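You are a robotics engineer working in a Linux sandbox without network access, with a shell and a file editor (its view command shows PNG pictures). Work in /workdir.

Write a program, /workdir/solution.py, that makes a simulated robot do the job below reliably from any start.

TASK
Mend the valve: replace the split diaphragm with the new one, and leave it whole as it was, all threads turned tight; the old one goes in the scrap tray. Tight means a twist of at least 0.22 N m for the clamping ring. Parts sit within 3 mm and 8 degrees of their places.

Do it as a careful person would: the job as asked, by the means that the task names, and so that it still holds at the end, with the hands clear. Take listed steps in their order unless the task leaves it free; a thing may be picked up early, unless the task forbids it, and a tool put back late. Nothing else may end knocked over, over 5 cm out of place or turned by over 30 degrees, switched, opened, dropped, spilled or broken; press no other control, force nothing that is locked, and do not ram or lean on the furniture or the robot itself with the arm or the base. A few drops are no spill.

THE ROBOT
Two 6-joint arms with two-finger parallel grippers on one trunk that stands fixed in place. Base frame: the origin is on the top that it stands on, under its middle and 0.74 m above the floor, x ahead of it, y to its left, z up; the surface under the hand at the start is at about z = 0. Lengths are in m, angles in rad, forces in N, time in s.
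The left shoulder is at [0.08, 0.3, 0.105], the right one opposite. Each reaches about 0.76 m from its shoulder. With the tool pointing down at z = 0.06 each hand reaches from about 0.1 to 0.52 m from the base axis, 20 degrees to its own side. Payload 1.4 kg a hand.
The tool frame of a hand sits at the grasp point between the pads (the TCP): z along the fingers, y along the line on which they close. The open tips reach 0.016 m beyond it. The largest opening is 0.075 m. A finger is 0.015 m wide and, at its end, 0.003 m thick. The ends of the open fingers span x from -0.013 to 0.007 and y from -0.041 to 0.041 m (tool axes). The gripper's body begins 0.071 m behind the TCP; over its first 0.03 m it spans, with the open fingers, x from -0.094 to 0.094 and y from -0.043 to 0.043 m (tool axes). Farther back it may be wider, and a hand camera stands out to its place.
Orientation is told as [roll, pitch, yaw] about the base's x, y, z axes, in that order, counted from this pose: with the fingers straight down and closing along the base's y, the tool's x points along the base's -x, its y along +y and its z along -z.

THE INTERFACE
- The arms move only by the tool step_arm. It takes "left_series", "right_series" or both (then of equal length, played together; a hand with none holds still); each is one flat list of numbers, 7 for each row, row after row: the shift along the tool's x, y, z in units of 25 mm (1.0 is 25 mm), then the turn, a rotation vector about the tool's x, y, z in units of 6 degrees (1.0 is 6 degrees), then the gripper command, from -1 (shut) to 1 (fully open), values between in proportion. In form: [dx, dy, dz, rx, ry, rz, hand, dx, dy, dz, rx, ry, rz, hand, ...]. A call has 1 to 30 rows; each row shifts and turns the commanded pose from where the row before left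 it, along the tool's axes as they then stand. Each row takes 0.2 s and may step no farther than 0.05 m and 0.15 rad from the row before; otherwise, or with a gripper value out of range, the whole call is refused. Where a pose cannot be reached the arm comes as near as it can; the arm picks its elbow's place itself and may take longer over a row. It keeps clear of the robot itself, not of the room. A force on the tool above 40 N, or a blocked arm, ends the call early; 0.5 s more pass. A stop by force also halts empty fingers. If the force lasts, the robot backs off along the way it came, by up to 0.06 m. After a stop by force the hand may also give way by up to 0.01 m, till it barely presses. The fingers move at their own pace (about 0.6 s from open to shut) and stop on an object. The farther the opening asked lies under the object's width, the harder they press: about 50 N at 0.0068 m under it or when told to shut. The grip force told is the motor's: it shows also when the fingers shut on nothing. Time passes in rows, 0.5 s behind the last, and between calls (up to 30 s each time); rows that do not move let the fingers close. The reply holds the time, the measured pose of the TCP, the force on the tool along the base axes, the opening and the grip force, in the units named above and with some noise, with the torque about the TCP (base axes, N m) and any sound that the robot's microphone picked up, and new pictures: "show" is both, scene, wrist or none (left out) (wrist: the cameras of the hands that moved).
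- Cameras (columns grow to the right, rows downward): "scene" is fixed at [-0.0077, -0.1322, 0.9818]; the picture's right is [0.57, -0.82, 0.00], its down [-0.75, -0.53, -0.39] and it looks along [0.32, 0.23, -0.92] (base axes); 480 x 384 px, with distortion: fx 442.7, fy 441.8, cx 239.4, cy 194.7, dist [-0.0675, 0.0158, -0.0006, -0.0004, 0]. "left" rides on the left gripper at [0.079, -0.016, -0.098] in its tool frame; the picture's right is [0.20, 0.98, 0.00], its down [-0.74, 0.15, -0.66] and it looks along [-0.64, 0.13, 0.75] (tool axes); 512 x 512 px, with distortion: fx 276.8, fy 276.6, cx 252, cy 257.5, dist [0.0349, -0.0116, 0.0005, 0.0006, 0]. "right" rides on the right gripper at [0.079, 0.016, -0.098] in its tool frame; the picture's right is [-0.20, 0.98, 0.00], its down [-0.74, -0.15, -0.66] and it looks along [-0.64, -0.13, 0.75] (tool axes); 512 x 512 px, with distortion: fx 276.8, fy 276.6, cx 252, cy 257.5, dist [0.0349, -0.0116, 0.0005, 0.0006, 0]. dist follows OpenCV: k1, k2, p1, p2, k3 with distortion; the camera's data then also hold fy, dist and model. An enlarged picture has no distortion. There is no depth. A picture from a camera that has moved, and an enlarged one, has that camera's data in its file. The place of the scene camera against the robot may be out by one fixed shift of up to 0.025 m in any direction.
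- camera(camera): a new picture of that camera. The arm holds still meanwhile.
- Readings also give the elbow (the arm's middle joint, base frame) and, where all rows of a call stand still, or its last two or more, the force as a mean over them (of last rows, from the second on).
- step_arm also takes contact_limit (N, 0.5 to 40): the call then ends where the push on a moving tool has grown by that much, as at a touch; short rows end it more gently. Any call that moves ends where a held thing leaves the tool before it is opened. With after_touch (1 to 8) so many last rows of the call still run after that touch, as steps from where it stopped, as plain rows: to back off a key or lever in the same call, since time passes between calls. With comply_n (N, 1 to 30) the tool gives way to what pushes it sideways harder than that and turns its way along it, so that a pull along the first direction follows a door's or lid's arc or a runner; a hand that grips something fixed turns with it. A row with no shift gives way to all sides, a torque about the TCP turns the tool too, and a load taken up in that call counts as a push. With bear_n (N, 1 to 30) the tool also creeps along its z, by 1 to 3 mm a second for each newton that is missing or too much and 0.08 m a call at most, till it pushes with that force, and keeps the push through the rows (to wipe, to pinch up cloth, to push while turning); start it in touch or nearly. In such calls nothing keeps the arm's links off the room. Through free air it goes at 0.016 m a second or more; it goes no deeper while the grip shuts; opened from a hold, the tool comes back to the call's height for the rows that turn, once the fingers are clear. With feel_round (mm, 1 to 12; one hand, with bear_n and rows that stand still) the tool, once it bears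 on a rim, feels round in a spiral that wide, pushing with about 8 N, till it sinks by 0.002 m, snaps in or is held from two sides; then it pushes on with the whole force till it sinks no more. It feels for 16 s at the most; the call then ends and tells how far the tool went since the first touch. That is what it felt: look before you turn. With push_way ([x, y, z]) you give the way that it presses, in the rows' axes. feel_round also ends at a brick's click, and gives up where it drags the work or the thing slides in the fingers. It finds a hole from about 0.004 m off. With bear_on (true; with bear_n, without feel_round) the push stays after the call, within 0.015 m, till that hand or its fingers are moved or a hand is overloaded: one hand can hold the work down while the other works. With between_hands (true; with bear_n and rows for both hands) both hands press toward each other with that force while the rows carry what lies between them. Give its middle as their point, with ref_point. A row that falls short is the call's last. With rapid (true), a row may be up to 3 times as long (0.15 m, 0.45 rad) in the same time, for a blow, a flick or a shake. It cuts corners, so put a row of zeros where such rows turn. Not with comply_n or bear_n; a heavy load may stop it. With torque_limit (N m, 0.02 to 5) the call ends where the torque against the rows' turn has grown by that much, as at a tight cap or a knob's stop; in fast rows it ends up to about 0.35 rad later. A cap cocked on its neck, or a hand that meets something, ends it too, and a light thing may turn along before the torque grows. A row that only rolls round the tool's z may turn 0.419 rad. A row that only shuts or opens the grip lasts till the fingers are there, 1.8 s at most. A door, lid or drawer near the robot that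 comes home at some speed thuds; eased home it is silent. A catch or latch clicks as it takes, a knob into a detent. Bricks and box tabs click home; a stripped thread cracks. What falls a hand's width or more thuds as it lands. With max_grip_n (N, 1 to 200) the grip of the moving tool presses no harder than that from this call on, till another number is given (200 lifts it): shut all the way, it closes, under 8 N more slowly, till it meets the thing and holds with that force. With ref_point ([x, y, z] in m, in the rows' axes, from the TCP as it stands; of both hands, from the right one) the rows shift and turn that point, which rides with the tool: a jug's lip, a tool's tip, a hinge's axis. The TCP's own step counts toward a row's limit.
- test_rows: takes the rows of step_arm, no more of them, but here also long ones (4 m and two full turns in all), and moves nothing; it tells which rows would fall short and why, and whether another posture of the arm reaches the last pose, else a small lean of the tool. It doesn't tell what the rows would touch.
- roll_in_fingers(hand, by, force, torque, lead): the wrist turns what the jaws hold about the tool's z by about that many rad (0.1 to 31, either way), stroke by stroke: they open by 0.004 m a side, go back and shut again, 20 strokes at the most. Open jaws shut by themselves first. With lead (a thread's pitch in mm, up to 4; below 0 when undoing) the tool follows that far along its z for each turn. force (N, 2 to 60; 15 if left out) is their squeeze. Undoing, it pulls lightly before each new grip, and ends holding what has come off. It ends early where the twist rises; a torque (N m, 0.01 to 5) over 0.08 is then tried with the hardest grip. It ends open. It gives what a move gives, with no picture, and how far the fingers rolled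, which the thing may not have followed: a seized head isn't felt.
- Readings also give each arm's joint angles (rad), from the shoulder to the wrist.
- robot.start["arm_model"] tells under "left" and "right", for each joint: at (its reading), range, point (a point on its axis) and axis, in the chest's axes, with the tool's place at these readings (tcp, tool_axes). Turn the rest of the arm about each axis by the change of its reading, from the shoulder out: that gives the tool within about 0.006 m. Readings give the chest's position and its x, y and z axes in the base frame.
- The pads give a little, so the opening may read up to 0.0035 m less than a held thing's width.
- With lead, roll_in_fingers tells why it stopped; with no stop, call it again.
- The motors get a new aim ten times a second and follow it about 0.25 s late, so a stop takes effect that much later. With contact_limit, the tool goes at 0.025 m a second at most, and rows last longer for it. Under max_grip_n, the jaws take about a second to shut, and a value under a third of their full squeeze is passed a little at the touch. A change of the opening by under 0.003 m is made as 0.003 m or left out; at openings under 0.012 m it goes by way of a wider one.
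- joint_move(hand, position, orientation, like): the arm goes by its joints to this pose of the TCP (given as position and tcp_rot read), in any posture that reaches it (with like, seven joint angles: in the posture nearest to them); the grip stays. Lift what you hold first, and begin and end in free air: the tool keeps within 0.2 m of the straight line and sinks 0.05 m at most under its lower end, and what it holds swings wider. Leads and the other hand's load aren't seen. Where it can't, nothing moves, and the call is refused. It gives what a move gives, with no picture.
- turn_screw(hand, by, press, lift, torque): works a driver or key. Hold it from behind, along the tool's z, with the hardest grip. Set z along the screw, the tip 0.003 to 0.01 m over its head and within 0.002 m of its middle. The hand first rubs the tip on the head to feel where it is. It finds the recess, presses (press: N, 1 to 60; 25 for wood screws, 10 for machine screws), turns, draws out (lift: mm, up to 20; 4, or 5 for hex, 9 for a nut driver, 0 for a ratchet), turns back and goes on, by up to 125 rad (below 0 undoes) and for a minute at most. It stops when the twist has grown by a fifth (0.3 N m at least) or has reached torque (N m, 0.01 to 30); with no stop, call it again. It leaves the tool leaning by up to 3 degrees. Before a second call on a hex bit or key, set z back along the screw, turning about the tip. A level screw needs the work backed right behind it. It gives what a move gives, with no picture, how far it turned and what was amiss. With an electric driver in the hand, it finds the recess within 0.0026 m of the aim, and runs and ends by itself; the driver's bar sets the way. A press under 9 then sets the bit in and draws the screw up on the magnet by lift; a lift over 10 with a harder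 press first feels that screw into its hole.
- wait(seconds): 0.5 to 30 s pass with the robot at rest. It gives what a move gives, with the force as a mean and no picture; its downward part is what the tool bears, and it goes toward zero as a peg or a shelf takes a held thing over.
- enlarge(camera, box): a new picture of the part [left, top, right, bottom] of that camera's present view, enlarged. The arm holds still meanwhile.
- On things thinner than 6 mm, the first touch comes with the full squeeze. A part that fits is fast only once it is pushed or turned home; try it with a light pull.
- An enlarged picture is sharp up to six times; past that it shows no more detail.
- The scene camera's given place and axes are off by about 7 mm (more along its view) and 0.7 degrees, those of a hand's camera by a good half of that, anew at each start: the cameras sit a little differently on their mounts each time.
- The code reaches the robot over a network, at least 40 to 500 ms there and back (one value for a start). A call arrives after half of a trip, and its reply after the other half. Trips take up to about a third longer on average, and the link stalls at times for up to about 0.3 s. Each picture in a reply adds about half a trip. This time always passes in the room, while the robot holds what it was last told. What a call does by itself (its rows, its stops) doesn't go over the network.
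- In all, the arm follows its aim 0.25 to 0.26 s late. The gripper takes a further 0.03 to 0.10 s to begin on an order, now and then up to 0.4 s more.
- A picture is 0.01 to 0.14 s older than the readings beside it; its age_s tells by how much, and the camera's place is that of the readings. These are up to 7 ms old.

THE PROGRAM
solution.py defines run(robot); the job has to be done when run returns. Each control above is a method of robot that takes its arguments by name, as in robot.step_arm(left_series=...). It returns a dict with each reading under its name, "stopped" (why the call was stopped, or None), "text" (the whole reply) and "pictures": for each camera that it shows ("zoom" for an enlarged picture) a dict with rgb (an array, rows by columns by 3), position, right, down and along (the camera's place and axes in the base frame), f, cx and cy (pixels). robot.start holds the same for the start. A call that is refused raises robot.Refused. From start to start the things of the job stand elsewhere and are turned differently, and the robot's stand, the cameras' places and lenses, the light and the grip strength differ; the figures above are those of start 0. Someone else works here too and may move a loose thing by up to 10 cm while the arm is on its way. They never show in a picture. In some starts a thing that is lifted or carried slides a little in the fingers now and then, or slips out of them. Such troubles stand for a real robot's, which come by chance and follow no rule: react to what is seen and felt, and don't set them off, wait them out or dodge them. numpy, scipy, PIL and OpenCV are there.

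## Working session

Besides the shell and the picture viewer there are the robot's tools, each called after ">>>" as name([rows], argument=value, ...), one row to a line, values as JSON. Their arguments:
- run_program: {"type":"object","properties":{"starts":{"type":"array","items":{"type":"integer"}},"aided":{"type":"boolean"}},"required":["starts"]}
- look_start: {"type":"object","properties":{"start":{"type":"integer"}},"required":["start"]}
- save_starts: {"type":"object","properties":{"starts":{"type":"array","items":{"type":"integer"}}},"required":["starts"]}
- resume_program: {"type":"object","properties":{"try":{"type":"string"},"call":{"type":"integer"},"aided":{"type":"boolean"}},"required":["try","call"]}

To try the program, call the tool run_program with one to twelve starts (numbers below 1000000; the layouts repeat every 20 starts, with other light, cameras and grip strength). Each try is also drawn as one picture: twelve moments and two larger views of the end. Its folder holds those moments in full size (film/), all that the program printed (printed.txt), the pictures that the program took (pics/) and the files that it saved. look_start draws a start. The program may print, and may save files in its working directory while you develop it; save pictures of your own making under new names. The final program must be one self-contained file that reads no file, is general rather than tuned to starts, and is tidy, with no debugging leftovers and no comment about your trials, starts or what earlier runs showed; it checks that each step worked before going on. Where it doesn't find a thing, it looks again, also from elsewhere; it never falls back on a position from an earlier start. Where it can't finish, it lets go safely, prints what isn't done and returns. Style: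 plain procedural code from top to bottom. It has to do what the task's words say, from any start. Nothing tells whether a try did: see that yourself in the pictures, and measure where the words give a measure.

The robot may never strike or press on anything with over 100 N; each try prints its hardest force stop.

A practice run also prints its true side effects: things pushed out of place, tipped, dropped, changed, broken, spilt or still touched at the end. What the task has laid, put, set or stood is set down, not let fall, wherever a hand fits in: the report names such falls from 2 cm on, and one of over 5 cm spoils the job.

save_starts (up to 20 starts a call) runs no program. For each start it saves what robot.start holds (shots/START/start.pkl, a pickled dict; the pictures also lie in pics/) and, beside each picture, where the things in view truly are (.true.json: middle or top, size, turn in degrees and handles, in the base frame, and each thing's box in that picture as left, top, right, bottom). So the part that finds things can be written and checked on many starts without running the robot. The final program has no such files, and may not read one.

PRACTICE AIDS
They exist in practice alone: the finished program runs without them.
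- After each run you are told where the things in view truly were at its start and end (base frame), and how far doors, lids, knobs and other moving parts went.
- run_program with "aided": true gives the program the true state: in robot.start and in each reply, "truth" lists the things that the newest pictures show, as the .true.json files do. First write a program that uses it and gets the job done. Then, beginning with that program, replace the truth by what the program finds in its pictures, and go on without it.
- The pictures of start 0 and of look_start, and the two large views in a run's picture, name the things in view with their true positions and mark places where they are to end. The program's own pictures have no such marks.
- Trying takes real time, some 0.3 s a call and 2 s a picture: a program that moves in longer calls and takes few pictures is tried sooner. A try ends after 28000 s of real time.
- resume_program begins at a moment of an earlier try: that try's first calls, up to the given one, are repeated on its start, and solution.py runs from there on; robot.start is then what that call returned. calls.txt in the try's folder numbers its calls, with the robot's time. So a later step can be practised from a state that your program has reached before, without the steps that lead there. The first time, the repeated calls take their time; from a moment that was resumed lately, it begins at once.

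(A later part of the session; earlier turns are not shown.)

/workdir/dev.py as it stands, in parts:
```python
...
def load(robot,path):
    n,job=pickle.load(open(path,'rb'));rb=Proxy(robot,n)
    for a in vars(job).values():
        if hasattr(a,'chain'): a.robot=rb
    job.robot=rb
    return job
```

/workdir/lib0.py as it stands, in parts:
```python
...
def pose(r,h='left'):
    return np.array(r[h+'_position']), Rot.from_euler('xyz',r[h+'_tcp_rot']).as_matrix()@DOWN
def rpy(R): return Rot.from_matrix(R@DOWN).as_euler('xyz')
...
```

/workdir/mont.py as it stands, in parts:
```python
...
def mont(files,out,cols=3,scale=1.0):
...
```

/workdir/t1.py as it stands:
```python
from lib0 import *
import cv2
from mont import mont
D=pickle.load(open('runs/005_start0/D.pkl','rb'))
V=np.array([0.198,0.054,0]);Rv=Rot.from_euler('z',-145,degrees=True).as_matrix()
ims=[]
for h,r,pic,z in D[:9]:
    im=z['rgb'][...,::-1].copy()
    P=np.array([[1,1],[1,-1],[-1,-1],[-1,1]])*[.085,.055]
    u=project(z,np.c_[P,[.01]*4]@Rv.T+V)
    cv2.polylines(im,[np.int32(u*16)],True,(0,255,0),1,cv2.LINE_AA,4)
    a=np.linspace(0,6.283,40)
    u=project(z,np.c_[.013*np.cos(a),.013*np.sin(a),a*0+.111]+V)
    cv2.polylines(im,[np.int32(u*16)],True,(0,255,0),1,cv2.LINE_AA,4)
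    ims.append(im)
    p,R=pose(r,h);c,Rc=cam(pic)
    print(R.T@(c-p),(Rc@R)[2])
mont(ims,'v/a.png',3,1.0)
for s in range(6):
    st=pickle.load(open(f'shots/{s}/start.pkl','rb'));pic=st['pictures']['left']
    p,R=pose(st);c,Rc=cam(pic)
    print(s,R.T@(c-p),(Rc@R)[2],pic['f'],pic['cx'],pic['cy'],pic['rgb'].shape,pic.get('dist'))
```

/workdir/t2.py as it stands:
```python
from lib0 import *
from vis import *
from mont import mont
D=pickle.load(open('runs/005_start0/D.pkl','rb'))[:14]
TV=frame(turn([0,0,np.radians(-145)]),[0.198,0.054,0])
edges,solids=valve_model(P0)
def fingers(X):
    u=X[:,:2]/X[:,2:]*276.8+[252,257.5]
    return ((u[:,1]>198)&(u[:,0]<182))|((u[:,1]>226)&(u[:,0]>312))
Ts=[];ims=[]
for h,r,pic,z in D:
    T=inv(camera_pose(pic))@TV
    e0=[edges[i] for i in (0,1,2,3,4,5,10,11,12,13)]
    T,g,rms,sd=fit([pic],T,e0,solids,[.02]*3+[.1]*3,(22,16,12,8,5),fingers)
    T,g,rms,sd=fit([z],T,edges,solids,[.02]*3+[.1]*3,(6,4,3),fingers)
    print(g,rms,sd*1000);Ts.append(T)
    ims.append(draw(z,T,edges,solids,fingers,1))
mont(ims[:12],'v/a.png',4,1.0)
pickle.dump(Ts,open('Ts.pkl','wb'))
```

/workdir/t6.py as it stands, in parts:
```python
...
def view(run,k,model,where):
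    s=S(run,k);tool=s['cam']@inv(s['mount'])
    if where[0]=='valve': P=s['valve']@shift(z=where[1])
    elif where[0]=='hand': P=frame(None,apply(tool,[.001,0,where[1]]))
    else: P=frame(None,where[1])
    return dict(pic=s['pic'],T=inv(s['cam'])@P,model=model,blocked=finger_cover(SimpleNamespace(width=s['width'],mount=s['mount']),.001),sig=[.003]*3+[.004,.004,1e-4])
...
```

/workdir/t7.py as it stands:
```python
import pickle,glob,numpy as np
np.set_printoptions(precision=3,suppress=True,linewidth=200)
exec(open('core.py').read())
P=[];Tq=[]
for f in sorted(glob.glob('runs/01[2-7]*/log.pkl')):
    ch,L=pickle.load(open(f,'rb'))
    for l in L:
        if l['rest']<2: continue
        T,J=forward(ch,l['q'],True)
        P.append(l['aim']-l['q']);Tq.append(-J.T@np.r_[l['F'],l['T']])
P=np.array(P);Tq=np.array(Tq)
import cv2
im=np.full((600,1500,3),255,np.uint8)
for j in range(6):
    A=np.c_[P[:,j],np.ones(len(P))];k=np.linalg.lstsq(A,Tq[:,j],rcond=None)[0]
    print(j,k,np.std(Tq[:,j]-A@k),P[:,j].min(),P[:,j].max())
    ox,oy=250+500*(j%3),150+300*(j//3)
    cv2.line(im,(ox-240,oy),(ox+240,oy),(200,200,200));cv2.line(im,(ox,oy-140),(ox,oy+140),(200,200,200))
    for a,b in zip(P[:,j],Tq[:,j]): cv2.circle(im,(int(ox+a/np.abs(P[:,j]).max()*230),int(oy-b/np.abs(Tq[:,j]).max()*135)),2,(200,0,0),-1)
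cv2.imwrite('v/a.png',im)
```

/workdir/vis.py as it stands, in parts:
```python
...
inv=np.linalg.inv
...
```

View /workdir/v/b.png

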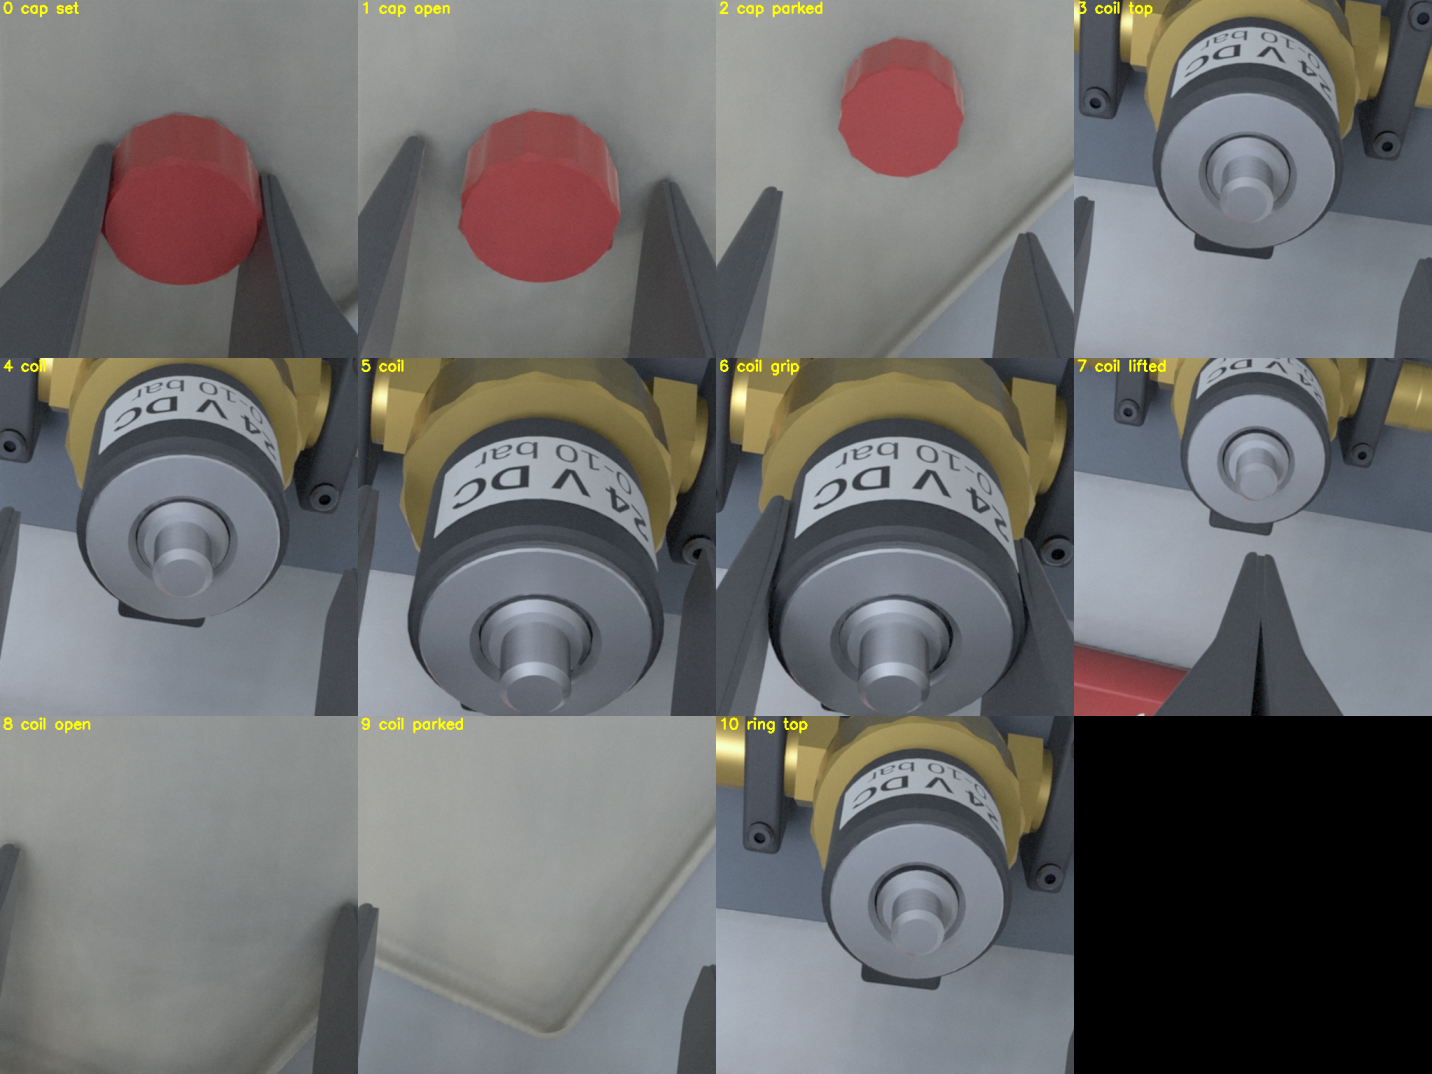

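View /workdir/v/c.png

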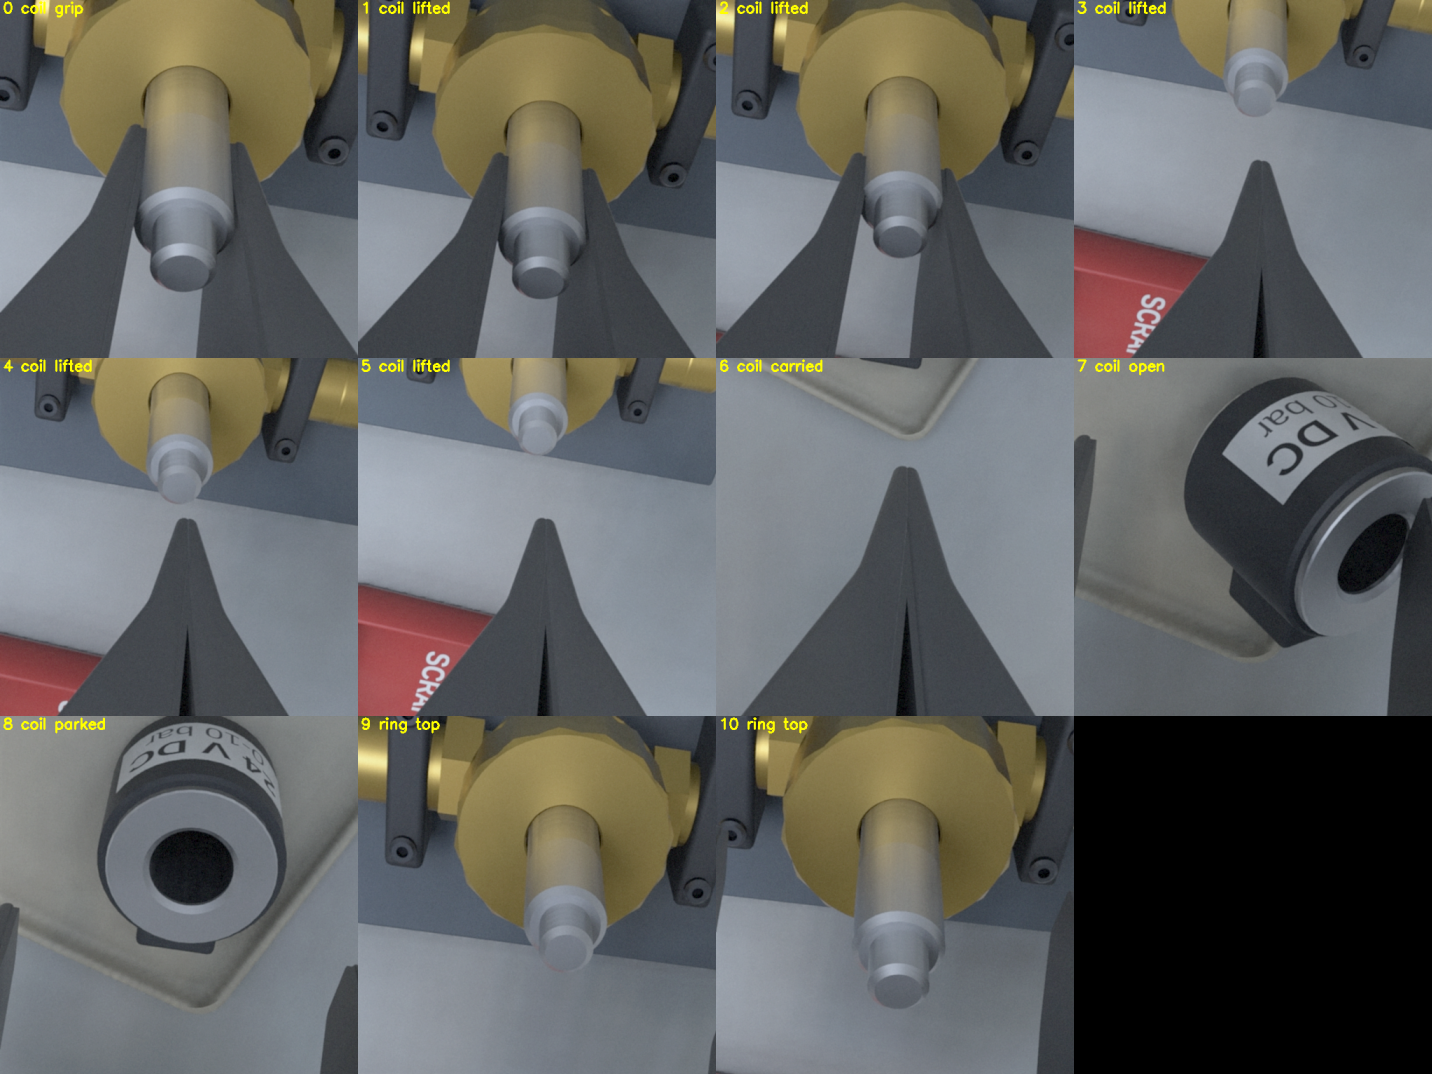

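```bash
mkdir -p /workdir/src /workdir/old && cd /workdir && mv t1.py t2.py t3.py t4.py t7.py lib0.py Ts.pkl Ts2.pkl old/ 2>/dev/null
cat > src/a_motion.py <<'EOF'
"""Mend the solenoid valve: take it apart, swap the diaphragm and put it together again.

The left hand does the work. Its camera measures the valve and each part by their outlines,
which also calibrates the arm. Lengths are in m, angles in rad; poses are 4 x 4 matrices.
"""
from types import SimpleNamespace

import cv2
import numpy as np
from numpy.linalg import inv, norm
from scipy.optimize import least_squares
from scipy.spatial.transform import Rotation

DOWN = np.diag([-1.0, 1.0, -1.0])                 # the tool's axes with the fingers straight down
PAD = np.array([0.001, 0.0, 0.007])               # the middle of the pads, in the tool frame
FULL_OPEN = 0.075
JOINTS = [0, 1, 3, 4, 5, 6]                       # the readings that belong to real joints
STIFFNESS = np.array([80, 80, 80, 10, 10, 10])    # N m per rad
FRICTION = np.array([7, 16, 16, 10, 10, 10]) / 1000   # how far a joint trails its aim, until measured
LEAST_STEP = np.array([3, 4, 4, 0, 0, 0]) / 1000      # the big joints stick in smaller steps


class Mishap(Exception):
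    """A step did not work, but may be tried again."""


class Trouble(Exception):
    """The job cannot go on."""


# ---------------------------------------------------------------- frames

def turn(vector):
    return cv2.Rodrigues(np.array(vector, float))[0]


def frame(R=np.eye(3), point=(0, 0, 0)):
    T = np.eye(4)
    T[:3, :3], T[:3, 3] = R, point
    return T


def shift(x=0.0, y=0.0, z=0.0):
    return frame(point=(x, y, z))


def spin(angle):
    return frame(turn([0, 0, angle]))


def turn_about(point, vector):
    R = turn(vector)
    return frame(R, point - R @ point)


def apply(T, points):
    return np.asarray(points, float) @ T[:3, :3].T + T[:3, 3]


def rotation_vector(R):
    return Rotation.from_matrix(R).as_rotvec()


def nearest_rotation(axes):
    U, _, Vt = np.linalg.svd(np.transpose(axes))
    return U @ Vt


def difference(A, B):
    """Shift and turn, along the base axes, that take pose A to pose B."""
    return np.r_[B[:3, 3] - A[:3, 3], rotation_vector(B[:3, :3] @ A[:3, :3].T)]


def wrap(angle):
    return (angle + np.pi) % (2 * np.pi) - np.pi


def yaw_of(T):
    return np.arctan2(-T[0, 1], T[1, 1])


def tilt_of(T):
    return np.arccos(np.clip(T[2, 2], -1, 1))


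def hand_pose(point, yaw, lean=0.0):
    """Tool pose with the pads at the point and the fingers down; the lean tips them forward."""
    return frame(turn([0, 0, yaw]) @ turn([0, -lean, 0]) @ DOWN, point) @ shift(*-PAD)


# ---------------------------------------------------------------- the arm's kinematics

def new_arm(robot, hand):
    model, chest = robot.start["arm_model"][hand], np.array(robot.start["chest position"])
    axes = np.array(model["axis"])[JOINTS]
    arm = SimpleNamespace(
        robot=robot, hand=hand, home=np.array(model["at"])[JOINTS], range=np.array(model["range"])[JOINTS],
        points=np.array(model["point"])[JOINTS] + chest, axes=axes / norm(axes, axis=1)[:, None],
        tool=frame(nearest_rotation(model["tool_axes"]), np.array(model["tcp"]) + chest),
        bias=np.zeros(6), lag=np.array([-FRICTION, FRICTION]), opening=FULL_OPEN, tip=PAD)
    take_readings(arm, robot.start)
    arm.aim = arm.q.copy()
    return arm


def forward(arm, q):
    """The tool's pose at these joint angles, and its Jacobian."""
    T, axes, points = np.eye(4), [], []
    for axis, point, angle in zip(arm.axes, arm.points, q - arm.home):
        axes.append(T[:3, :3] @ axis)
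        points.append(apply(T, point))
        T = T @ turn_about(point, axis * angle)
    T = T @ arm.tool
    return T, np.vstack([np.cross(axes, T[:3, 3] - points).T, np.transpose(axes)])


def inverse(arm, T, q):
    """Joint angles near q for the pose T, or None."""
    for _ in range(40):
        now, J = forward(arm, q)
        error = difference(now, T)
        if np.abs(error).max() < 1e-6:
            return q
        step = np.linalg.solve(J.T @ J + 1e-6 * np.eye(6), J.T @ error)
        q = q + step * min(1, 0.3 / np.abs(step).max())
    return None


def take_readings(arm, reply):
    hand = arm.hand
    R = Rotation.from_euler("xyz", reply[hand + "_tcp_rot"]).as_matrix() @ DOWN
    rough = np.array(reply[hand + "_joint angles"])[JOINTS]
    fine = inverse(arm, frame(R, reply[hand + "_position"]), rough)
    arm.q = rough if fine is None else fine
    arm.width = reply[hand + "_width"]
    arm.reply = reply


def tool_pose(arm):
    """Where the tool truly is: the joints' readings are off by their bias."""
    return forward(arm, arm.q + arm.bias)[0]


def polar(arm, point):
    """Distance, bearing and height of a point, seen from the arm's first joint."""
    x, y = np.asarray(point)[:2] - arm.points[0, :2]
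    return np.array([np.hypot(x, y), np.arctan2(y, x), point[2]])


def from_polar(arm, distance, bearing, height):
    return np.r_[arm.points[0, :2] + distance * np.array([np.cos(bearing), np.sin(bearing)]), height]


def bearing_of(arm, T):
    return polar(arm, T[:3, 3])[1]


def joints_for(arm, T, margin=0.0):
    """Joint readings at which the tool truly stands at T, or None where it is out of reach."""
    q = inverse(arm, T, np.r_[bearing_of(arm, T), arm.home[1:]])
    if q is None or (q - arm.bias < arm.range[:, 0] + margin).any() or (q - arm.bias > arm.range[:, 1] - margin).any():
        return None
    return q - arm.bias


def within_reach(arm, *poses):
    return all(joints_for(arm, T, 0.04) is not None for T in poses)


# ---------------------------------------------------------------- moving

def play(arm, aims, rest=3, **options):
    """Send joint aims as rows, and then as many rows that stand still."""
    poses = [forward(arm, arm.aim)[0]]
    for q in aims:
        q = np.clip(q, arm.range[:, 0] + 0.003, arm.range[:, 1] - 0.003)
        step = difference(poses[-1], forward(arm, q)[0])
        count = 1 + int(max(norm(step[:3]) / 0.04, norm(step[3:]) / 0.14))
        poses += [forward(arm, between)[0] for between in np.linspace(arm.aim, q, count + 1)[1:]]
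        arm.aim = q
    poses += [poses[-1]] * rest
    steps = [inv(before) @ after for before, after in zip(poses, poses[1:])]
    rows = [np.r_[step[:3, 3] / 0.025, rotation_vector(step[:3, :3]) / np.radians(6), 2 * arm.opening / FULL_OPEN - 1]
            for step in steps]
    for first in range(0, len(rows), 30):
        series = {arm.hand + "_series": np.concatenate(rows[first:first + 30]).tolist()}
        take_readings(arm, arm.robot.step_arm(**series, **options))
        reason = arm.reply["stopped"]
        if reason:
            aim_where_it_is(arm)
            raise Mishap(reason)


def aim_where_it_is(arm):
    """Give the arm an absolute aim, since a stop leaves its aim unknown."""
    T = forward(arm, arm.q)[0]
    arm.aim = arm.q.copy()
    take_readings(arm, arm.robot.joint_move(
        hand=arm.hand, position=T[:3, 3].tolist(), like=arm.reply[arm.hand + "_joint angles"],
        orientation=Rotation.from_matrix(T[:3, :3] @ DOWN).as_euler("xyz").tolist()))


def goal_joints(arm, T):
    """Joint readings for T, in which the wrist makes up for steps too small for the big joints."""
    q = joints_for(arm, T)
    if q is None:
        raise Mishap("a pose is out of reach")
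    q = np.where(np.abs(q - arm.q) < LEAST_STEP, arm.q, q)
    now, J = forward(arm, q + arm.bias)
    levers = J[:3, 3:5] + np.cross(J[3:, 3:5].T, now[:3, :3] @ arm.tip).T
    q[3:5] += np.linalg.solve(levers[:2], (apply(T, arm.tip) - apply(now, arm.tip))[:2])
    return q


def path_to(arm, T, speed):
    """Joint readings, row by row, on a way to T that is straight in distance, bearing and height."""
    goal = goal_joints(arm, T)
    start, end = (polar(arm, forward(arm, q + arm.bias)[0][:3, 3]) for q in (arm.q, goal))
    length = norm((end - start) * [1, max(start[0], end[0]), 1])
    count = 1 + int(max(length / speed, np.abs(goal - arm.q).max() / 0.9) / 0.2 * 1.5)
    path = [arm.q]
    for share in (1 - np.cos(np.pi * np.arange(1, count) / count)) / 2:
        q = arm.q + arm.bias + share * (goal - arm.q)
        straight = inverse(arm, frame(forward(arm, q)[0][:3, :3], from_polar(arm, *(start + share * (end - start)))), q)
        path.append((q if straight is None else straight) - arm.bias)
    return np.array(path + [goal])


def lead(arm, path):
    """Aims that run ahead of a path by the lag that each joint's friction causes."""
    ways = np.sign(np.diff(path, axis=0)) * (np.ptp(path, axis=0) > 0.0006)
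    resting = np.clip(arm.aim - arm.q, *(arm.lag.mean(0) + 0.7 * (arm.lag - arm.lag.mean(0))))
    return path[1:] + np.where(ways > 0, arm.lag[1], np.where(ways < 0, arm.lag[0], resting)), ways[-1]


def move(arm, T, speed=0.15, free=True, **options):
    """Go to T. In free air, the joints' lag at the end is noted for the next move."""
    aims, ways = lead(arm, path_to(arm, T, speed))
    play(arm, aims, **options)
    if free:
        lag = np.clip(arm.aim - arm.q, -0.05, 0.05)
        arm.lag += 0.7 * np.array([ways < 0, ways > 0]) * (lag - arm.lag)


def settle(arm, T, within=0.0005):
    """Bring the tip of the tool, or of what it holds, closely to where it is at T."""
    for _ in range(6):
        now = tool_pose(arm)
        off = apply(T, arm.tip) - apply(now, arm.tip)
        if norm(off[:2]) < within and abs(off[2]) < 0.002 and norm(difference(now, T)[3:]) < 0.02:
            break
        move(arm, T, speed=0.04)


def descend(arm, T, beyond=0.0, step=0.006):
    """Lower the tool in short steps to T, or that far beyond, until something holds it up.

    Returns how far above T it came to rest.
    """
    height = tool_pose(arm)[2, 3] - T[2, 3]
    while True:
        goal = max(height - step, -beyond)
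        move(arm, shift(z=goal) @ T, speed=0.03, free=False)
        height = tool_pose(arm)[2, 3] - T[2, 3]
        if height - goal > 0.004 or goal == -beyond:
            return height


def push_down(arm, force):
    """Bear straight down with that force, whatever way the joints give."""
    J = forward(arm, arm.q + arm.bias)[1]
    aims, _ = lead(arm, np.array([arm.q, arm.q + np.linalg.solve(J, [0, 0, -0.002, 0, 0, 0])]))
    play(arm, np.linspace(arm.aim, aims[0] - force * J[2] / STIFFNESS, 4)[1:])


def relax(arm):
    """Stop pushing on whatever the tool touches."""
    play(arm, np.linspace(arm.aim, arm.q + arm.lag.mean(0), 3)[1:], rest=2)


def set_fingers(arm, opening, force=200):
    arm.opening = min(opening, FULL_OPEN)
    play(arm, [], rest=4, max_grip_n=force)


EOF
cat > src/b_vision.py <<'EOF'
# ---------------------------------------------------------------- outlines and solids
# An outline has a row for each edge point: the point, the edge's direction, the way to its inner
# side, the way from which it can be seen, the colour of its inner side and, for the flank of a
# cylinder, the radius. A solid is convex and has a row for each of its planes.

DARK, LIGHT, ANY = (-1 / 3,) * 3, (1 / 3,) * 3, (0, 0, 0)
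BRASS, RED, BLUE = (0.6, 0.4, -1), (1, -0.5, -0.5), (-0.8, -0.2, 1)
NEAR, FAR, ALL = 1, -1, 0
UP = np.array([0.0, 0.0, 1.0])


def edge_rows(points, along, inward, facing, colour, radius=0.0):
    columns = [np.broadcast_to(column, points.shape) for column in (points, along, inward, facing, colour)]
    return np.column_stack(columns + [np.full(len(points), radius)])


def arc(radius, z, colour, side=ALL, span=(-np.pi, np.pi), inward=None):
    """A level circle about the z axis, or its half that is near to or far from the eye."""
    count = max(10, int(radius * (span[1] - span[0]) / 0.0014))
    angles = span[0] + (span[1] - span[0]) * (np.arange(count) + 0.5) / count
    out = np.column_stack([np.cos(angles), np.sin(angles), np.zeros(count)])
    return edge_rows(radius * out + z * UP, np.cross(UP, out), -out if inward is None else inward, side * out, colour)


def segment(start, end, inward, colour, facing=(0, 0, 0), radius=0.0):
    way = np.subtract(end, start)
    points = np.linspace(start, end, max(2, int(norm(way) / 0.0016)))
    return edge_rows(points, way / norm(way), inward, facing, colour, radius)


def flanks(radius, start, end, colour):
    """Both sides of a cylinder, as the eye sees them."""
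    return np.vstack([segment(start, end, UP, colour, radius=sign * radius) for sign in (1, -1)])


def drum(radius, bottom, top):
    angles = np.arange(16) * np.pi / 8
    walls = np.column_stack([np.cos(angles), np.sin(angles), np.zeros(16), np.full(16, 0.0003 - 0.98 * radius)])
    return np.vstack([walls, [0, 0, -1, bottom + 0.0003], [0, 0, 1, 0.0003 - top]])


def block(low, high):
    return np.vstack([np.column_stack([-np.eye(3), low]), np.column_stack([np.eye(3), np.negative(high)])])


def new_model(edges, solids):
    return SimpleNamespace(edges=np.vstack(edges), solids=solids)


def placed_edges(edges, T):
    directions = edges[:, 3:12].reshape(-1, 3, 3) @ T[:3, :3].T
    return np.column_stack([apply(T, edges[:, :3]), directions.reshape(-1, 9), edges[:, 12:]])


def placed_solids(solids, T, margin=0.0):
    return [(planes - margin * norm(planes[:, :3], axis=1)[:, None] * [0, 0, 0, 1]) @ inv(T) for planes in solids]


def hidden(points, eye, solids):
    """Which points have one of the solids between them and the eye."""
    result = np.zeros(len(points), bool)
    for planes in solids:
        here, there = points @ planes[:, :3].T + planes[:, 3], planes[:, :3] @ eye + planes[:, 3]
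        crossing = here / (here - there + 1e-12)
        enters = np.where(here > 0, np.where(there > 0, 2, crossing), 0).max(1)
        result |= enters < np.where(there > 0, crossing, 1).min(1)
    return result


# ---------------------------------------------------------------- pictures

def camera_pose(picture):
    return frame(nearest_rotation([picture["right"], picture["down"], picture["along"]]), picture["position"])


def white_of(pixels):
    """The colour of the grey top, taken from the brighter half of these pixels."""
    pixels = pixels.reshape(-1, 3).astype(np.float32) + 1
    pixels = pixels[pixels.sum(1) >= np.median(pixels.sum(1))]
    hues = pixels / pixels.sum(1, keepdims=True)
    off = np.abs(hues - np.median(hues, 0)).sum(1)
    return np.median(pixels[off <= np.median(off)], 0)


def new_view(picture, pose, white, screens=()):
    """A picture in which the top is white, with the camera's pose and the solids that block its sight."""
    return SimpleNamespace(image=picture["rgb"] / np.float32(white), lens=picture, pose=pose, screens=list(screens))


def project(view, points):
    X = apply(inv(view.pose), points)
    x, y = (X[..., k] / np.maximum(X[..., 2], 1e-3) for k in (0, 1))
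    if "dist" in view.lens:
        k1, k2, p1, p2, k3 = view.lens["dist"]
        r2 = np.minimum(x * x + y * y, 2.5)
        k = 1 + k1 * r2 + k2 * r2 ** 2 + k3 * r2 ** 3
        x, y = x * k + 2 * p1 * x * y + p2 * (r2 + 2 * x * x), y * k + p1 * (r2 + 2 * y * y) + 2 * p2 * x * y
    return np.stack([view.lens["f"] * x + view.lens["cx"], view.lens.get("fy", view.lens["f"]) * y + view.lens["cy"]], -1)


def in_picture(view, uv):
    return ((uv > 3) & (uv < np.array(view.image.shape[1::-1]) - 4)).all(-1)


def pixels_per_metre(view, T):
    return view.lens["f"] / norm(T[:3, 3] - view.pose[:3, 3])


def sample(image, uv):
    grid = np.clip(uv, -10, 2000).reshape(len(uv), -1, 2).astype(np.float32)
    return cv2.remap(image, grid, None, cv2.INTER_LINEAR, borderMode=cv2.BORDER_REPLICATE).reshape(*uv.shape[:-1], 3)


def outline(view, model, T):
    """The edge points that the view shows of a model at T: points, pixels, inward normals, colours,
    and the share of the outline that they make up."""
    eye = view.pose[:3, 3]
    points, along, inward, facing, colour, radius = np.split(placed_edges(model.edges, T), [3, 6, 9, 12, 15], axis=1)
    across = np.cross(along, eye - points)
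    distance = norm(across, axis=1, keepdims=True)
    sine = np.minimum(np.abs(radius) / distance, 1)
    out = (sine * np.cross(across, along) + np.sign(radius) * np.sqrt(1 - sine ** 2) * across) / distance
    points, inward = points + np.abs(radius) * out, np.where(radius != 0, -out, inward)
    exposed = (((eye - points) * facing).sum(1) >= 0) & ~hidden(points, eye, placed_solids(model.solids, T))
    uv = project(view, points)
    seen = exposed & in_picture(view, uv) & ~hidden(points, eye, view.screens)
    normals = (project(view, points + 1e-4 * along) - uv)[:, ::-1] * [-1, 1]
    normals *= np.sign(((project(view, points + 1e-4 * inward) - uv) * normals).sum(1))[:, None]
    normals /= norm(normals, axis=1, keepdims=True) + 1e-12
    return points[seen], uv[seen], normals[seen], colour[seen], seen.sum() / exposed.sum()


def edge_strength(contrast, colour):
    """How much more of its colour an edge's inner side has than its outer side."""
    return np.where(np.abs(colour).sum(-1) > 0, (contrast * colour).sum(-1), norm(contrast, axis=-1) / 1.7)


def nearest_edges(view, uv, normals, colour, reach):
    """For each outline point, the distance along its normal to an edge in the picture, and a weight."""
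    steps = np.arange(-reach - 3, reach + 3.01, 0.5)
    beside = np.arange(-2, 3)[:, None] * (normals[:, ::-1] * [-1, 1])[:, None, None]
    profiles = sample(view.image, uv[:, None, None] + steps[:, None, None] * normals[:, None, None] + beside).mean(2)
    kernel = np.arange(-6, 7) / 2 * np.exp(-np.arange(-6, 7) ** 2 / 8)
    slopes = np.lib.stride_tricks.sliding_window_view(profiles, 13, axis=1) @ (2 * kernel / np.abs(kernel).sum())
    strength, steps = edge_strength(slopes, colour[:, None]), steps[7:-7]
    before, here, after = strength[:, :-2], strength[:, 1:-1], strength[:, 2:]
    peaks = np.where((here > before) & (here >= after) & (here > 0.02), here, 0)
    best = np.arange(len(uv)), (np.sqrt(peaks) * np.exp(-0.5 * (steps / (0.6 * reach)) ** 2)).argmax(1)
    between = 0.25 * (before - after) / np.minimum(before - 2 * here + after, -1e-9)
    return steps[best[1]] + np.clip(between[best], -0.25, 0.25), np.minimum(peaks[best] / 0.08, 1)


def fit(view, model, start, spread, reach):
    """Move a model from the start pose onto the picture's edges, from as far as the reach.

    The spread is the expected error along and about the model's axes. Returns the pose and the
    share of the outline that lies on edges.
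    """
    def pose(x):
        return start @ frame(turn(x[3:]), x[:3])

    x, prior, scale = np.zeros(6), np.diag(1 / np.square(spread)), pixels_per_metre(view, start)
    for pixels in np.ceil(np.geomspace(max(3, reach * scale), 3, 5)):
        points, uv, normals, colour, shown = outline(view, model, pose(x))
        if shown < 0.25:
            return start, 0.0
        distances, weights = nearest_edges(view, uv, normals, colour, pixels)
        own = apply(inv(pose(x)), points)
        J = np.column_stack([((project(view, apply(pose(x + 1e-5 * e), own)) - uv) * normals).sum(1) / 1e-5
                             for e in np.eye(6)])
        step = np.zeros(6)
        for tolerance in np.geomspace(pixels, max(0.7, pixels / 6), 6):
            trust = weights / (1 + ((distances - J @ step) / tolerance) ** 2) ** 2
            step = np.linalg.solve(J.T @ (J * trust[:, None]) + prior, J.T @ (trust * distances) - prior @ x)
        x = x + step
    on_edge = (np.abs(distances - J @ step) < max(1.2, 0.0003 * scale)) & (weights > 0)
    return pose(x), on_edge.mean() * min(1, shown / 0.45)


def level_grid(radius, step):
    ticks = np.arange(-int(radius / step), int(radius / step) + 1) * step
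    return np.array([[x, y, 0] for x in ticks for y in ticks])


def locate(view, model, guesses, radius, spread, step=0.0015):
    """Search round each guess, level and within the radius, and fit the most promising poses."""
    blur = max(1, 0.5 * step * pixels_per_metre(view, guesses[len(guesses) // 2]))
    image, offsets, found = cv2.GaussianBlur(view.image, (0, 0), blur), level_grid(radius, step), []
    for guess in guesses:
        points, _, normals, colour, shown = outline(view, model, guess)
        if shown > 0.25:
            uv, across = project(view, points + offsets[:, None]), 1.2 * blur * normals
            along = across[:, ::-1] * [-1, 1]
            strength = edge_strength(sample(image, uv + across) - sample(image, uv - across), colour)
            clutter = np.abs(edge_strength(sample(image, uv + along) - sample(image, uv - along), colour))
            scores = (np.tanh(strength / 0.1) - np.tanh(clutter / 0.1) * 0.7).mean(1) * min(1, shown / 0.6)
            found.append((scores.max(), shift(*offsets[scores.argmax()]) @ guess))
    fits = [fit(view, model, T, spread, 1.5 * step) for _, T in sorted(found, key=lambda pair: -pair[0])[:5]]
    return max(fits, key=lambda pair: pair[1], default=(guesses[0], 0.0))


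EOF
cat > src/c_models.py <<'EOF'
# ---------------------------------------------------------------- the shapes of the things

def finger_model(width):
    edges, solids = [], []
    for side in (1, -1):
        tip, knee, root = (np.array([x, side * (width / 2 + y), z]) for x, y, z in
                           [(0.006, 0.00298, 0.013), (0.00624, 0.00774, -0.01409), (0.00639, 0.02322, -0.051)])
        edges += [segment(a + 0.06 * (b - a), a + 0.88 * (b - a), [0, -side, 0], DARK) for a, b in [(tip, knee), (knee, root)]]
        edges.append(segment(tip - [0, side * 0.0023, 0], tip - [0, side * 0.0017, 0], -UP, DARK))
        common = [[1, 0, 0, -0.0065], [0, -side, 0, width / 2], [-1, 0, 0.75, -0.014], [0, 0, 1, -0.0135]]
        solids += [np.array(common + [[0, side, 0.176, -width / 2 - 0.0053], [0, 0, -1, -0.016]]),
                   np.array(common + [[0, side, 0.42, -width / 2 - 0.002], [0, 0, -1, -0.1], [0, 0, 1, 0.013]])]
    return new_model(edges, solids)


def body_model():
    """The valve's body on its base plate, with the ports along x."""
    edges, solids = [], [drum(0.022, 0.01, BODY_TOP)]
    for quarter, (x, y) in enumerate([(0.085, 0.051), (0.055, 0.081)] * 2):
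        edges += [placed_edges(segment([x, -y, z], [x, y, z], [-1, 0, 0], DARK, [facing, 0, 0]), spin(quarter * np.pi / 2))
                  for z, facing in [(0.0054, 1), (PLATE_TOP, -1)]]
    for side in (1, -1):
        edges.append(flanks(0.01032, [side * 0.052, 0, 0.0258], [side * 0.063, 0, 0.0258], BRASS))
        edges += [placed_edges(arc(0.00126, 0.0409, DARK), shift(side * 0.03854, y)) for y in (0.01703, -0.01703)]
        solids += placed_solids([drum(0.0103, 0, 0.068)], frame(turn([0, side * np.pi / 2, 0]), (0, 0, 0.0258)))
        solids += placed_solids([block([-0.0045, -0.022, 0], [0.0045, 0.022, 0.039])], shift(side * 0.0385))
    return new_model(edges, solids)


def cap_model():
    return new_model([arc(0.0126, 0.014, RED, FAR), flanks(0.0126, 0.002 * UP, 0.013 * UP, RED), arc(0.0126, 0.0014, RED, NEAR)],
                     [drum(0.0126, 0, 0.014)])


def coil_model(p=None):
    """The coil with its label toward -y and its lug toward +y."""
    p = p or dict(wr=.0168, wz=.0378, r=.019, z0=.0005, br=.0085, bz=.037, l0=.009, l1=.027, la=.0087, ly=.026, lx=.009, lz=.03)
    label = -np.pi / 2 + p['la'] * 100 * np.array([-1, 1])
    edges = [arc(p['wr'], p['wz'], LIGHT), arc(p['br'], p['bz'], DARK), arc(p['r'], p['z0'], DARK, NEAR),
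             flanks(p['r'], 0.002 * UP, 0.033 * UP, DARK),
             arc(0.019, p['l0'], LIGHT, NEAR, label, UP), arc(0.019, p['l1'], LIGHT, NEAR, label, -UP),
             segment([-0.007, p['ly'], p['lz']], [0.007, p['ly'], p['lz']], [0, -1, 0], DARK, [0, -1, 0])]
    for side, angle in zip((1, -1), label):
        out = np.array([np.cos(angle), np.sin(angle), 0])
        edges += [segment(0.019 * out + 0.011 * UP, 0.019 * out + 0.025 * UP, side * np.cross(UP, out), LIGHT, out),
                  segment([side * p['lx'], 0.02, p['lz']], [side * p['lx'], 0.025, p['lz']], [-side, 0, 0], DARK, [-side, 0, 0])]
    return new_model(edges, [drum(0.019, 0, 0.036), block([-0.0085, 0, 0.008], [0.0085, 0.025, p['lz'] - .001])])


def ring_model():
    return new_model([arc(0.02366, 0.02, BRASS, FAR), arc(0.02366, 0.02, ANY, NEAR), arc(0.0246, -0.0004, BRASS, NEAR),
                      flanks(0.0246, 0.003 * UP, 0.017 * UP, BRASS), arc(0.0085, 0.0192, ANY, NEAR)],
                     [drum(0.024, 0, 0.019)])


def tube_model():
    return new_model([arc(0.0195, 0.003, ANY), arc(0.0195, -0.0003, ANY, NEAR), arc(0.008, 0.0035, ANY, NEAR),
                      flanks(0.008, 0.005 * UP, 0.016 * UP, ANY), arc(0.008, 0.047, ANY, NEAR),
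                      arc(0.005, 0.0566, ANY), arc(0.0038, 0.058, ANY, NEAR)],
                     [drum(0.0195, 0, 0.003), drum(0.008, 0, 0.046), drum(0.005, 0, 0.0566)])


def diaphragm_model(colour):
    return new_model([arc(0.0165, 0.00265, colour, FAR), arc(0.0165, 0.00025, colour, NEAR), arc(0.009, 0.0045, ANY),
                      flanks(0.0055, 0.008 * UP, 0.025 * UP, ANY), arc(0.0055, 0.0263, ANY), arc(0.004, 0.028, ANY, NEAR)],
                     [drum(0.0165, 0, 0.0026), drum(0.0055, 0, 0.0263)])


PLATE_TOP, BODY_TOP, TRAY_FLOOR = 0.0145, 0.048, 0.005
BODY = body_model()


EOF
cat > lib.py <<'EOF'
import glob,pickle,sys,os,time,json
for _f in sorted(glob.glob('/workdir/src/*.py')): exec(compile(open(_f).read(),_f,'exec'))
np.set_printoptions(precision=4,suppress=True,linewidth=200,legacy='1.25')
from mont import mont
exec(open('/workdir/draw.py').read())
EOF
cat > draw.py <<'EOF'
def draw(view,model=None,T=None,text='',im=None):
    if im is None: im=np.ascontiguousarray((255*np.clip(view.image*0.66,0,1)**0.8)[...,::-1].astype(np.uint8))
    if model is not None:
        P,uv,n,c,shown=outline(view,model,T)
        if len(P):
            d,w=nearest_edges(view,uv,n,c,3);tol=max(1.2,.0003*pixels_per_metre(view,T))
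            for a,b,e in zip(uv,d,w): cv2.circle(im,tuple(np.int32(a*16)),20,(0,255,0) if e>0 and abs(b)<tol else (0,0,255),-1,cv2.LINE_AA,4)
    cv2.putText(im,text,(4,18),0,0.65,(0,0,0),4);cv2.putText(im,text,(4,18),0,0.65,(0,255,255),2)
    return im
def adjust(views,make,p,free,reaches=(8,6,4,3,3),psig=.002,sig=(.003,)*3+(.02,.02,.05)):
    """views: list of [view,T]; refine model parameters"""
    from scipy.spatial import cKDTree
    p=dict(p)
    for reach in reaches:
        Js=[];ds=[];ws=[];m=make(p);ms=[make({**p,k:p[k]+1e-7}) for k in free]
        for i,(v,T) in enumerate(views):
            P,uv,n,c,_=outline(v,m,T);d,w=nearest_edges(v,uv,n,c,reach)
            J=np.zeros((len(P),len(free)+6*len(views)))
            for a,m2 in enumerate(ms):
                P2,uv2,*_=outline(v,m2,T);j=cKDTree(P2).query(P)[1];J[:,a]=np.clip(((uv2[j]-uv)*n).sum(1)/1e-7,-3e4,3e4)
            own=apply(inv(T),P)
            for a,e in enumerate(np.eye(6)*1e-5): J[:,len(free)+6*i+a]=((project(v,apply(T@frame(turn(e[3:]),e[:3]),own))-uv)*n).sum(1)/1e-5
            Js.append(J);ds.append(d);ws.append(w)
        J,d,w0=np.vstack(Js),np.concatenate(ds),np.concatenate(ws)
        W0=np.diag(1/np.r_[[psig]*len(free),np.tile(sig,len(views))]**2);dx=np.zeros(J.shape[1])
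        for c in np.geomspace(reach,max(.8,reach/4),6):
            w=w0/(1+((d-J@dx)/c)**2)**2;H=J.T@(J*w[:,None])+W0;dx=np.linalg.solve(H,J.T@(w*d))
        for a,k in enumerate(free): p[k]+=dx[a]
        for i,v in enumerate(views): x=dx[len(free)+6*i:][:6];v[1]=v[1]@frame(turn(x[3:]),x[:3])
    sd=np.sqrt(np.diag(inv(H)));print('inl',((np.abs(d-J@dx)<1.5)&(w0>0)).mean().round(2),{k:(round(float(p[k])*1000,2),round(float(sd[a])*1000,2)) for a,k in enumerate(free)})
    return p
EOF
cat > u1.py <<'EOF'
from lib import *
def S(run,k): return pickle.load(open(glob.glob(f'runs/{run}*')[0]+'/snaps.pkl','rb'))[k]
V=[]
white=white_of(S('012',7)['pic']['rgb'][300:,:150])
for run,k,where in [('012',3,0),('012',4,0),('012',5,0),('012',7,0),('012',10,0),('013',8,(.363,.381,.005))]:
    s=S(run,k);tool=s['cam']@inv(s['mount'])
    v=new_view(s['pic'],s['cam'],white,placed_solids(finger_model(s['width']).solids,tool,.001))
    g=s['valve']@shift(z=.059) if where==0 else shift(*where)
    g=frame(turn([0,0,yaw_of(tool)-np.pi/2]),g[:3,3])
    T,sh=locate(v,coil_model(),[g@spin(a) for a in np.arange(-.4,.41,.1)],.012,[.003]*3+[.004,.004,.1]);print(sh,np.round(difference(g,T)*1000,1), yaw_of(T)-yaw_of(s['valve']))
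    V.append([v,T])
p=dict(wr=.0168, wz=.0378, r=.019, z0=.0005, br=.0085, bz=.037, l0=.009, l1=.027, la=.0087, ly=.026, lx=.009, lz=.03)
p=adjust(V,coil_model,p,[k for k in p if k not in('wz','r')],(20,14,10,8,6,4,3,3),sig=[.003]*3+[.003,.003,.05])
for v,T in V: print(np.round(T[:3,3]*1000,1),round(tilt_of(T),3),round(yaw_of(T),3))
mont([draw(v,coil_model(p),T) for v,T in V],'v/a.png',3,.85)
EOF
python u1.py
```

```text
0.708502024291498 [   0.2   -0.1    0.8   -7.6  -11.5 -423.9] -0.4751456251771402
0.6811023622047244 [   0.3   -0.2    0.7   -9.6  -11.2 -243. ] -0.261033993795198
0.6371308016877637 [  0.5  -0.8  -0.1 -18.3  -8.6 242.8] 0.2289075048765783
0.6063348416289592 [  -0.5    0.6    1.4   -0.8   -4.8 -238.5] -0.2521225533090181
0.6911196911196911 [  -0.2    0.3    1.    -9.3  -10.9 -191.4] -0.250598109153342
0.6016260162601627 [  -3.6    0.7   -2.2   14.1   -4.3 -221.8] 0.9849524190466683
inl 0.83 {'wr': (17.06, 0.02), 'z0': (3.92, 0.1), 'br': (8.44, 0.02), 'bz': (36.92, 0.04), 'l0': (10.03, 0.09), 'l1': (28.44, 0.06), 'la': (8.9, 0.05), 'ly': (26.32, 0.71), 'lx': (5.92, 0.33), 'lz': (28.89, 1.08)}
[210.8  60.7  59.7] 0.003 -2.941
[210.8  60.7  59.6] 0.002 -2.797
[210.8  60.6  59.4] 0.002 -2.312
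[210.4  61.1  59.5] 0.003 -2.811
[210.3  61.1  59.6] 0.002 -2.792
[359.  381.8   2.4] 0.023 -1.557
```

View /workdir/v/a.png

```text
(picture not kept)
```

```bash
cd /workdir && cat > u1.py <<'EOF'
from lib import *
def S(run,k): return pickle.load(open(glob.glob(f'runs/{run}*')[0]+'/snaps.pkl','rb'))[k]
V=[]
white=white_of(S('012',7)['pic']['rgb'][300:,:150])
p=dict(wr=.01706, wz=.0378, r=.019, z0=.0039, br=.00844, bz=.0369, l0=.01, l1=.02844, la=.0113, ly=.026, lx=.009, lz=.028)
for run,k,where in [('012',3,0),('012',4,0),('012',5,0),('012',7,0),('012',10,0),('013',8,(.363,.381,.005))]:
    s=S(run,k);tool=s['cam']@inv(s['mount'])
    v=new_view(s['pic'],s['cam'],white,placed_solids(finger_model(s['width']).solids,tool,.001))
    g=s['valve']@shift(z=.059) if where==0 else shift(*where)@spin(yaw_of(tool)-np.pi/2+.05)
    T,sh=locate(v,coil_model(p),[g],.012,[.003]*3+[.004,.004,.01]);print(sh,np.round(difference(g,T)*1000,1))
    V.append([v,T])
p=adjust(V,coil_model,p,[k for k in p if k not in('wz',)],(14,10,8,6,4,3,3),sig=[.003]*3+[.003,.003,.02])
for v,T in V: print(np.round(T[:3,3]*1000,1),round(tilt_of(T),3),round(yaw_of(T),3))
print(yaw_of(s['valve']))
mont([draw(v,coil_model(p),T) for v,T in V],'v/a.png',3,.75)
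EOF
python u1.py
```

```text
0.9054545454545454 [ 0.1  0.1  0.4 -0.5 -2.2 -6.7]
0.9044117647058824 [ 0.1  0.1  0.3 -0.3 -2.2 -7.7]
0.8214285714285714 [  0.    0.1   0.1   0.3  -1.7 -15.5]
0.8632478632478633 [-0.4  0.5  0.3  3.8 -0.7 -6.4]
0.8937728937728938 [-0.4  0.4  0.2 -0.4 -1.9 -6.3]
0.950381679389313 [-3.9  0.7 -2.7 16.6 10.6 -8.4]
inl 0.89 {'wr': (16.79, 0.02), 'r': (18.65, 0.03), 'z0': (4.37, 0.09), 'br': (8.3, 0.02), 'bz': (36.91, 0.04), 'l0': (11.35, 0.11), 'l1': (29.32, 0.08), 'la': (10.63, 0.06), 'ly': (25.27, 0.3), 'lx': (8.38, 0.14), 'lz': (28.64, 0.41)}
[209.9  61.7  61.9] 0.001 -2.521
[209.8  61.6  61.6] 0.001 -2.525
[209.8  61.6  61. ] 0.001 -2.521
[209.4  61.8  62. ] 0.001 -2.514
[209.3  62.   61.8] 0.001 -2.518
[357.8 381.1   4.7] 0.022 -1.269
-2.5181811671914915
```

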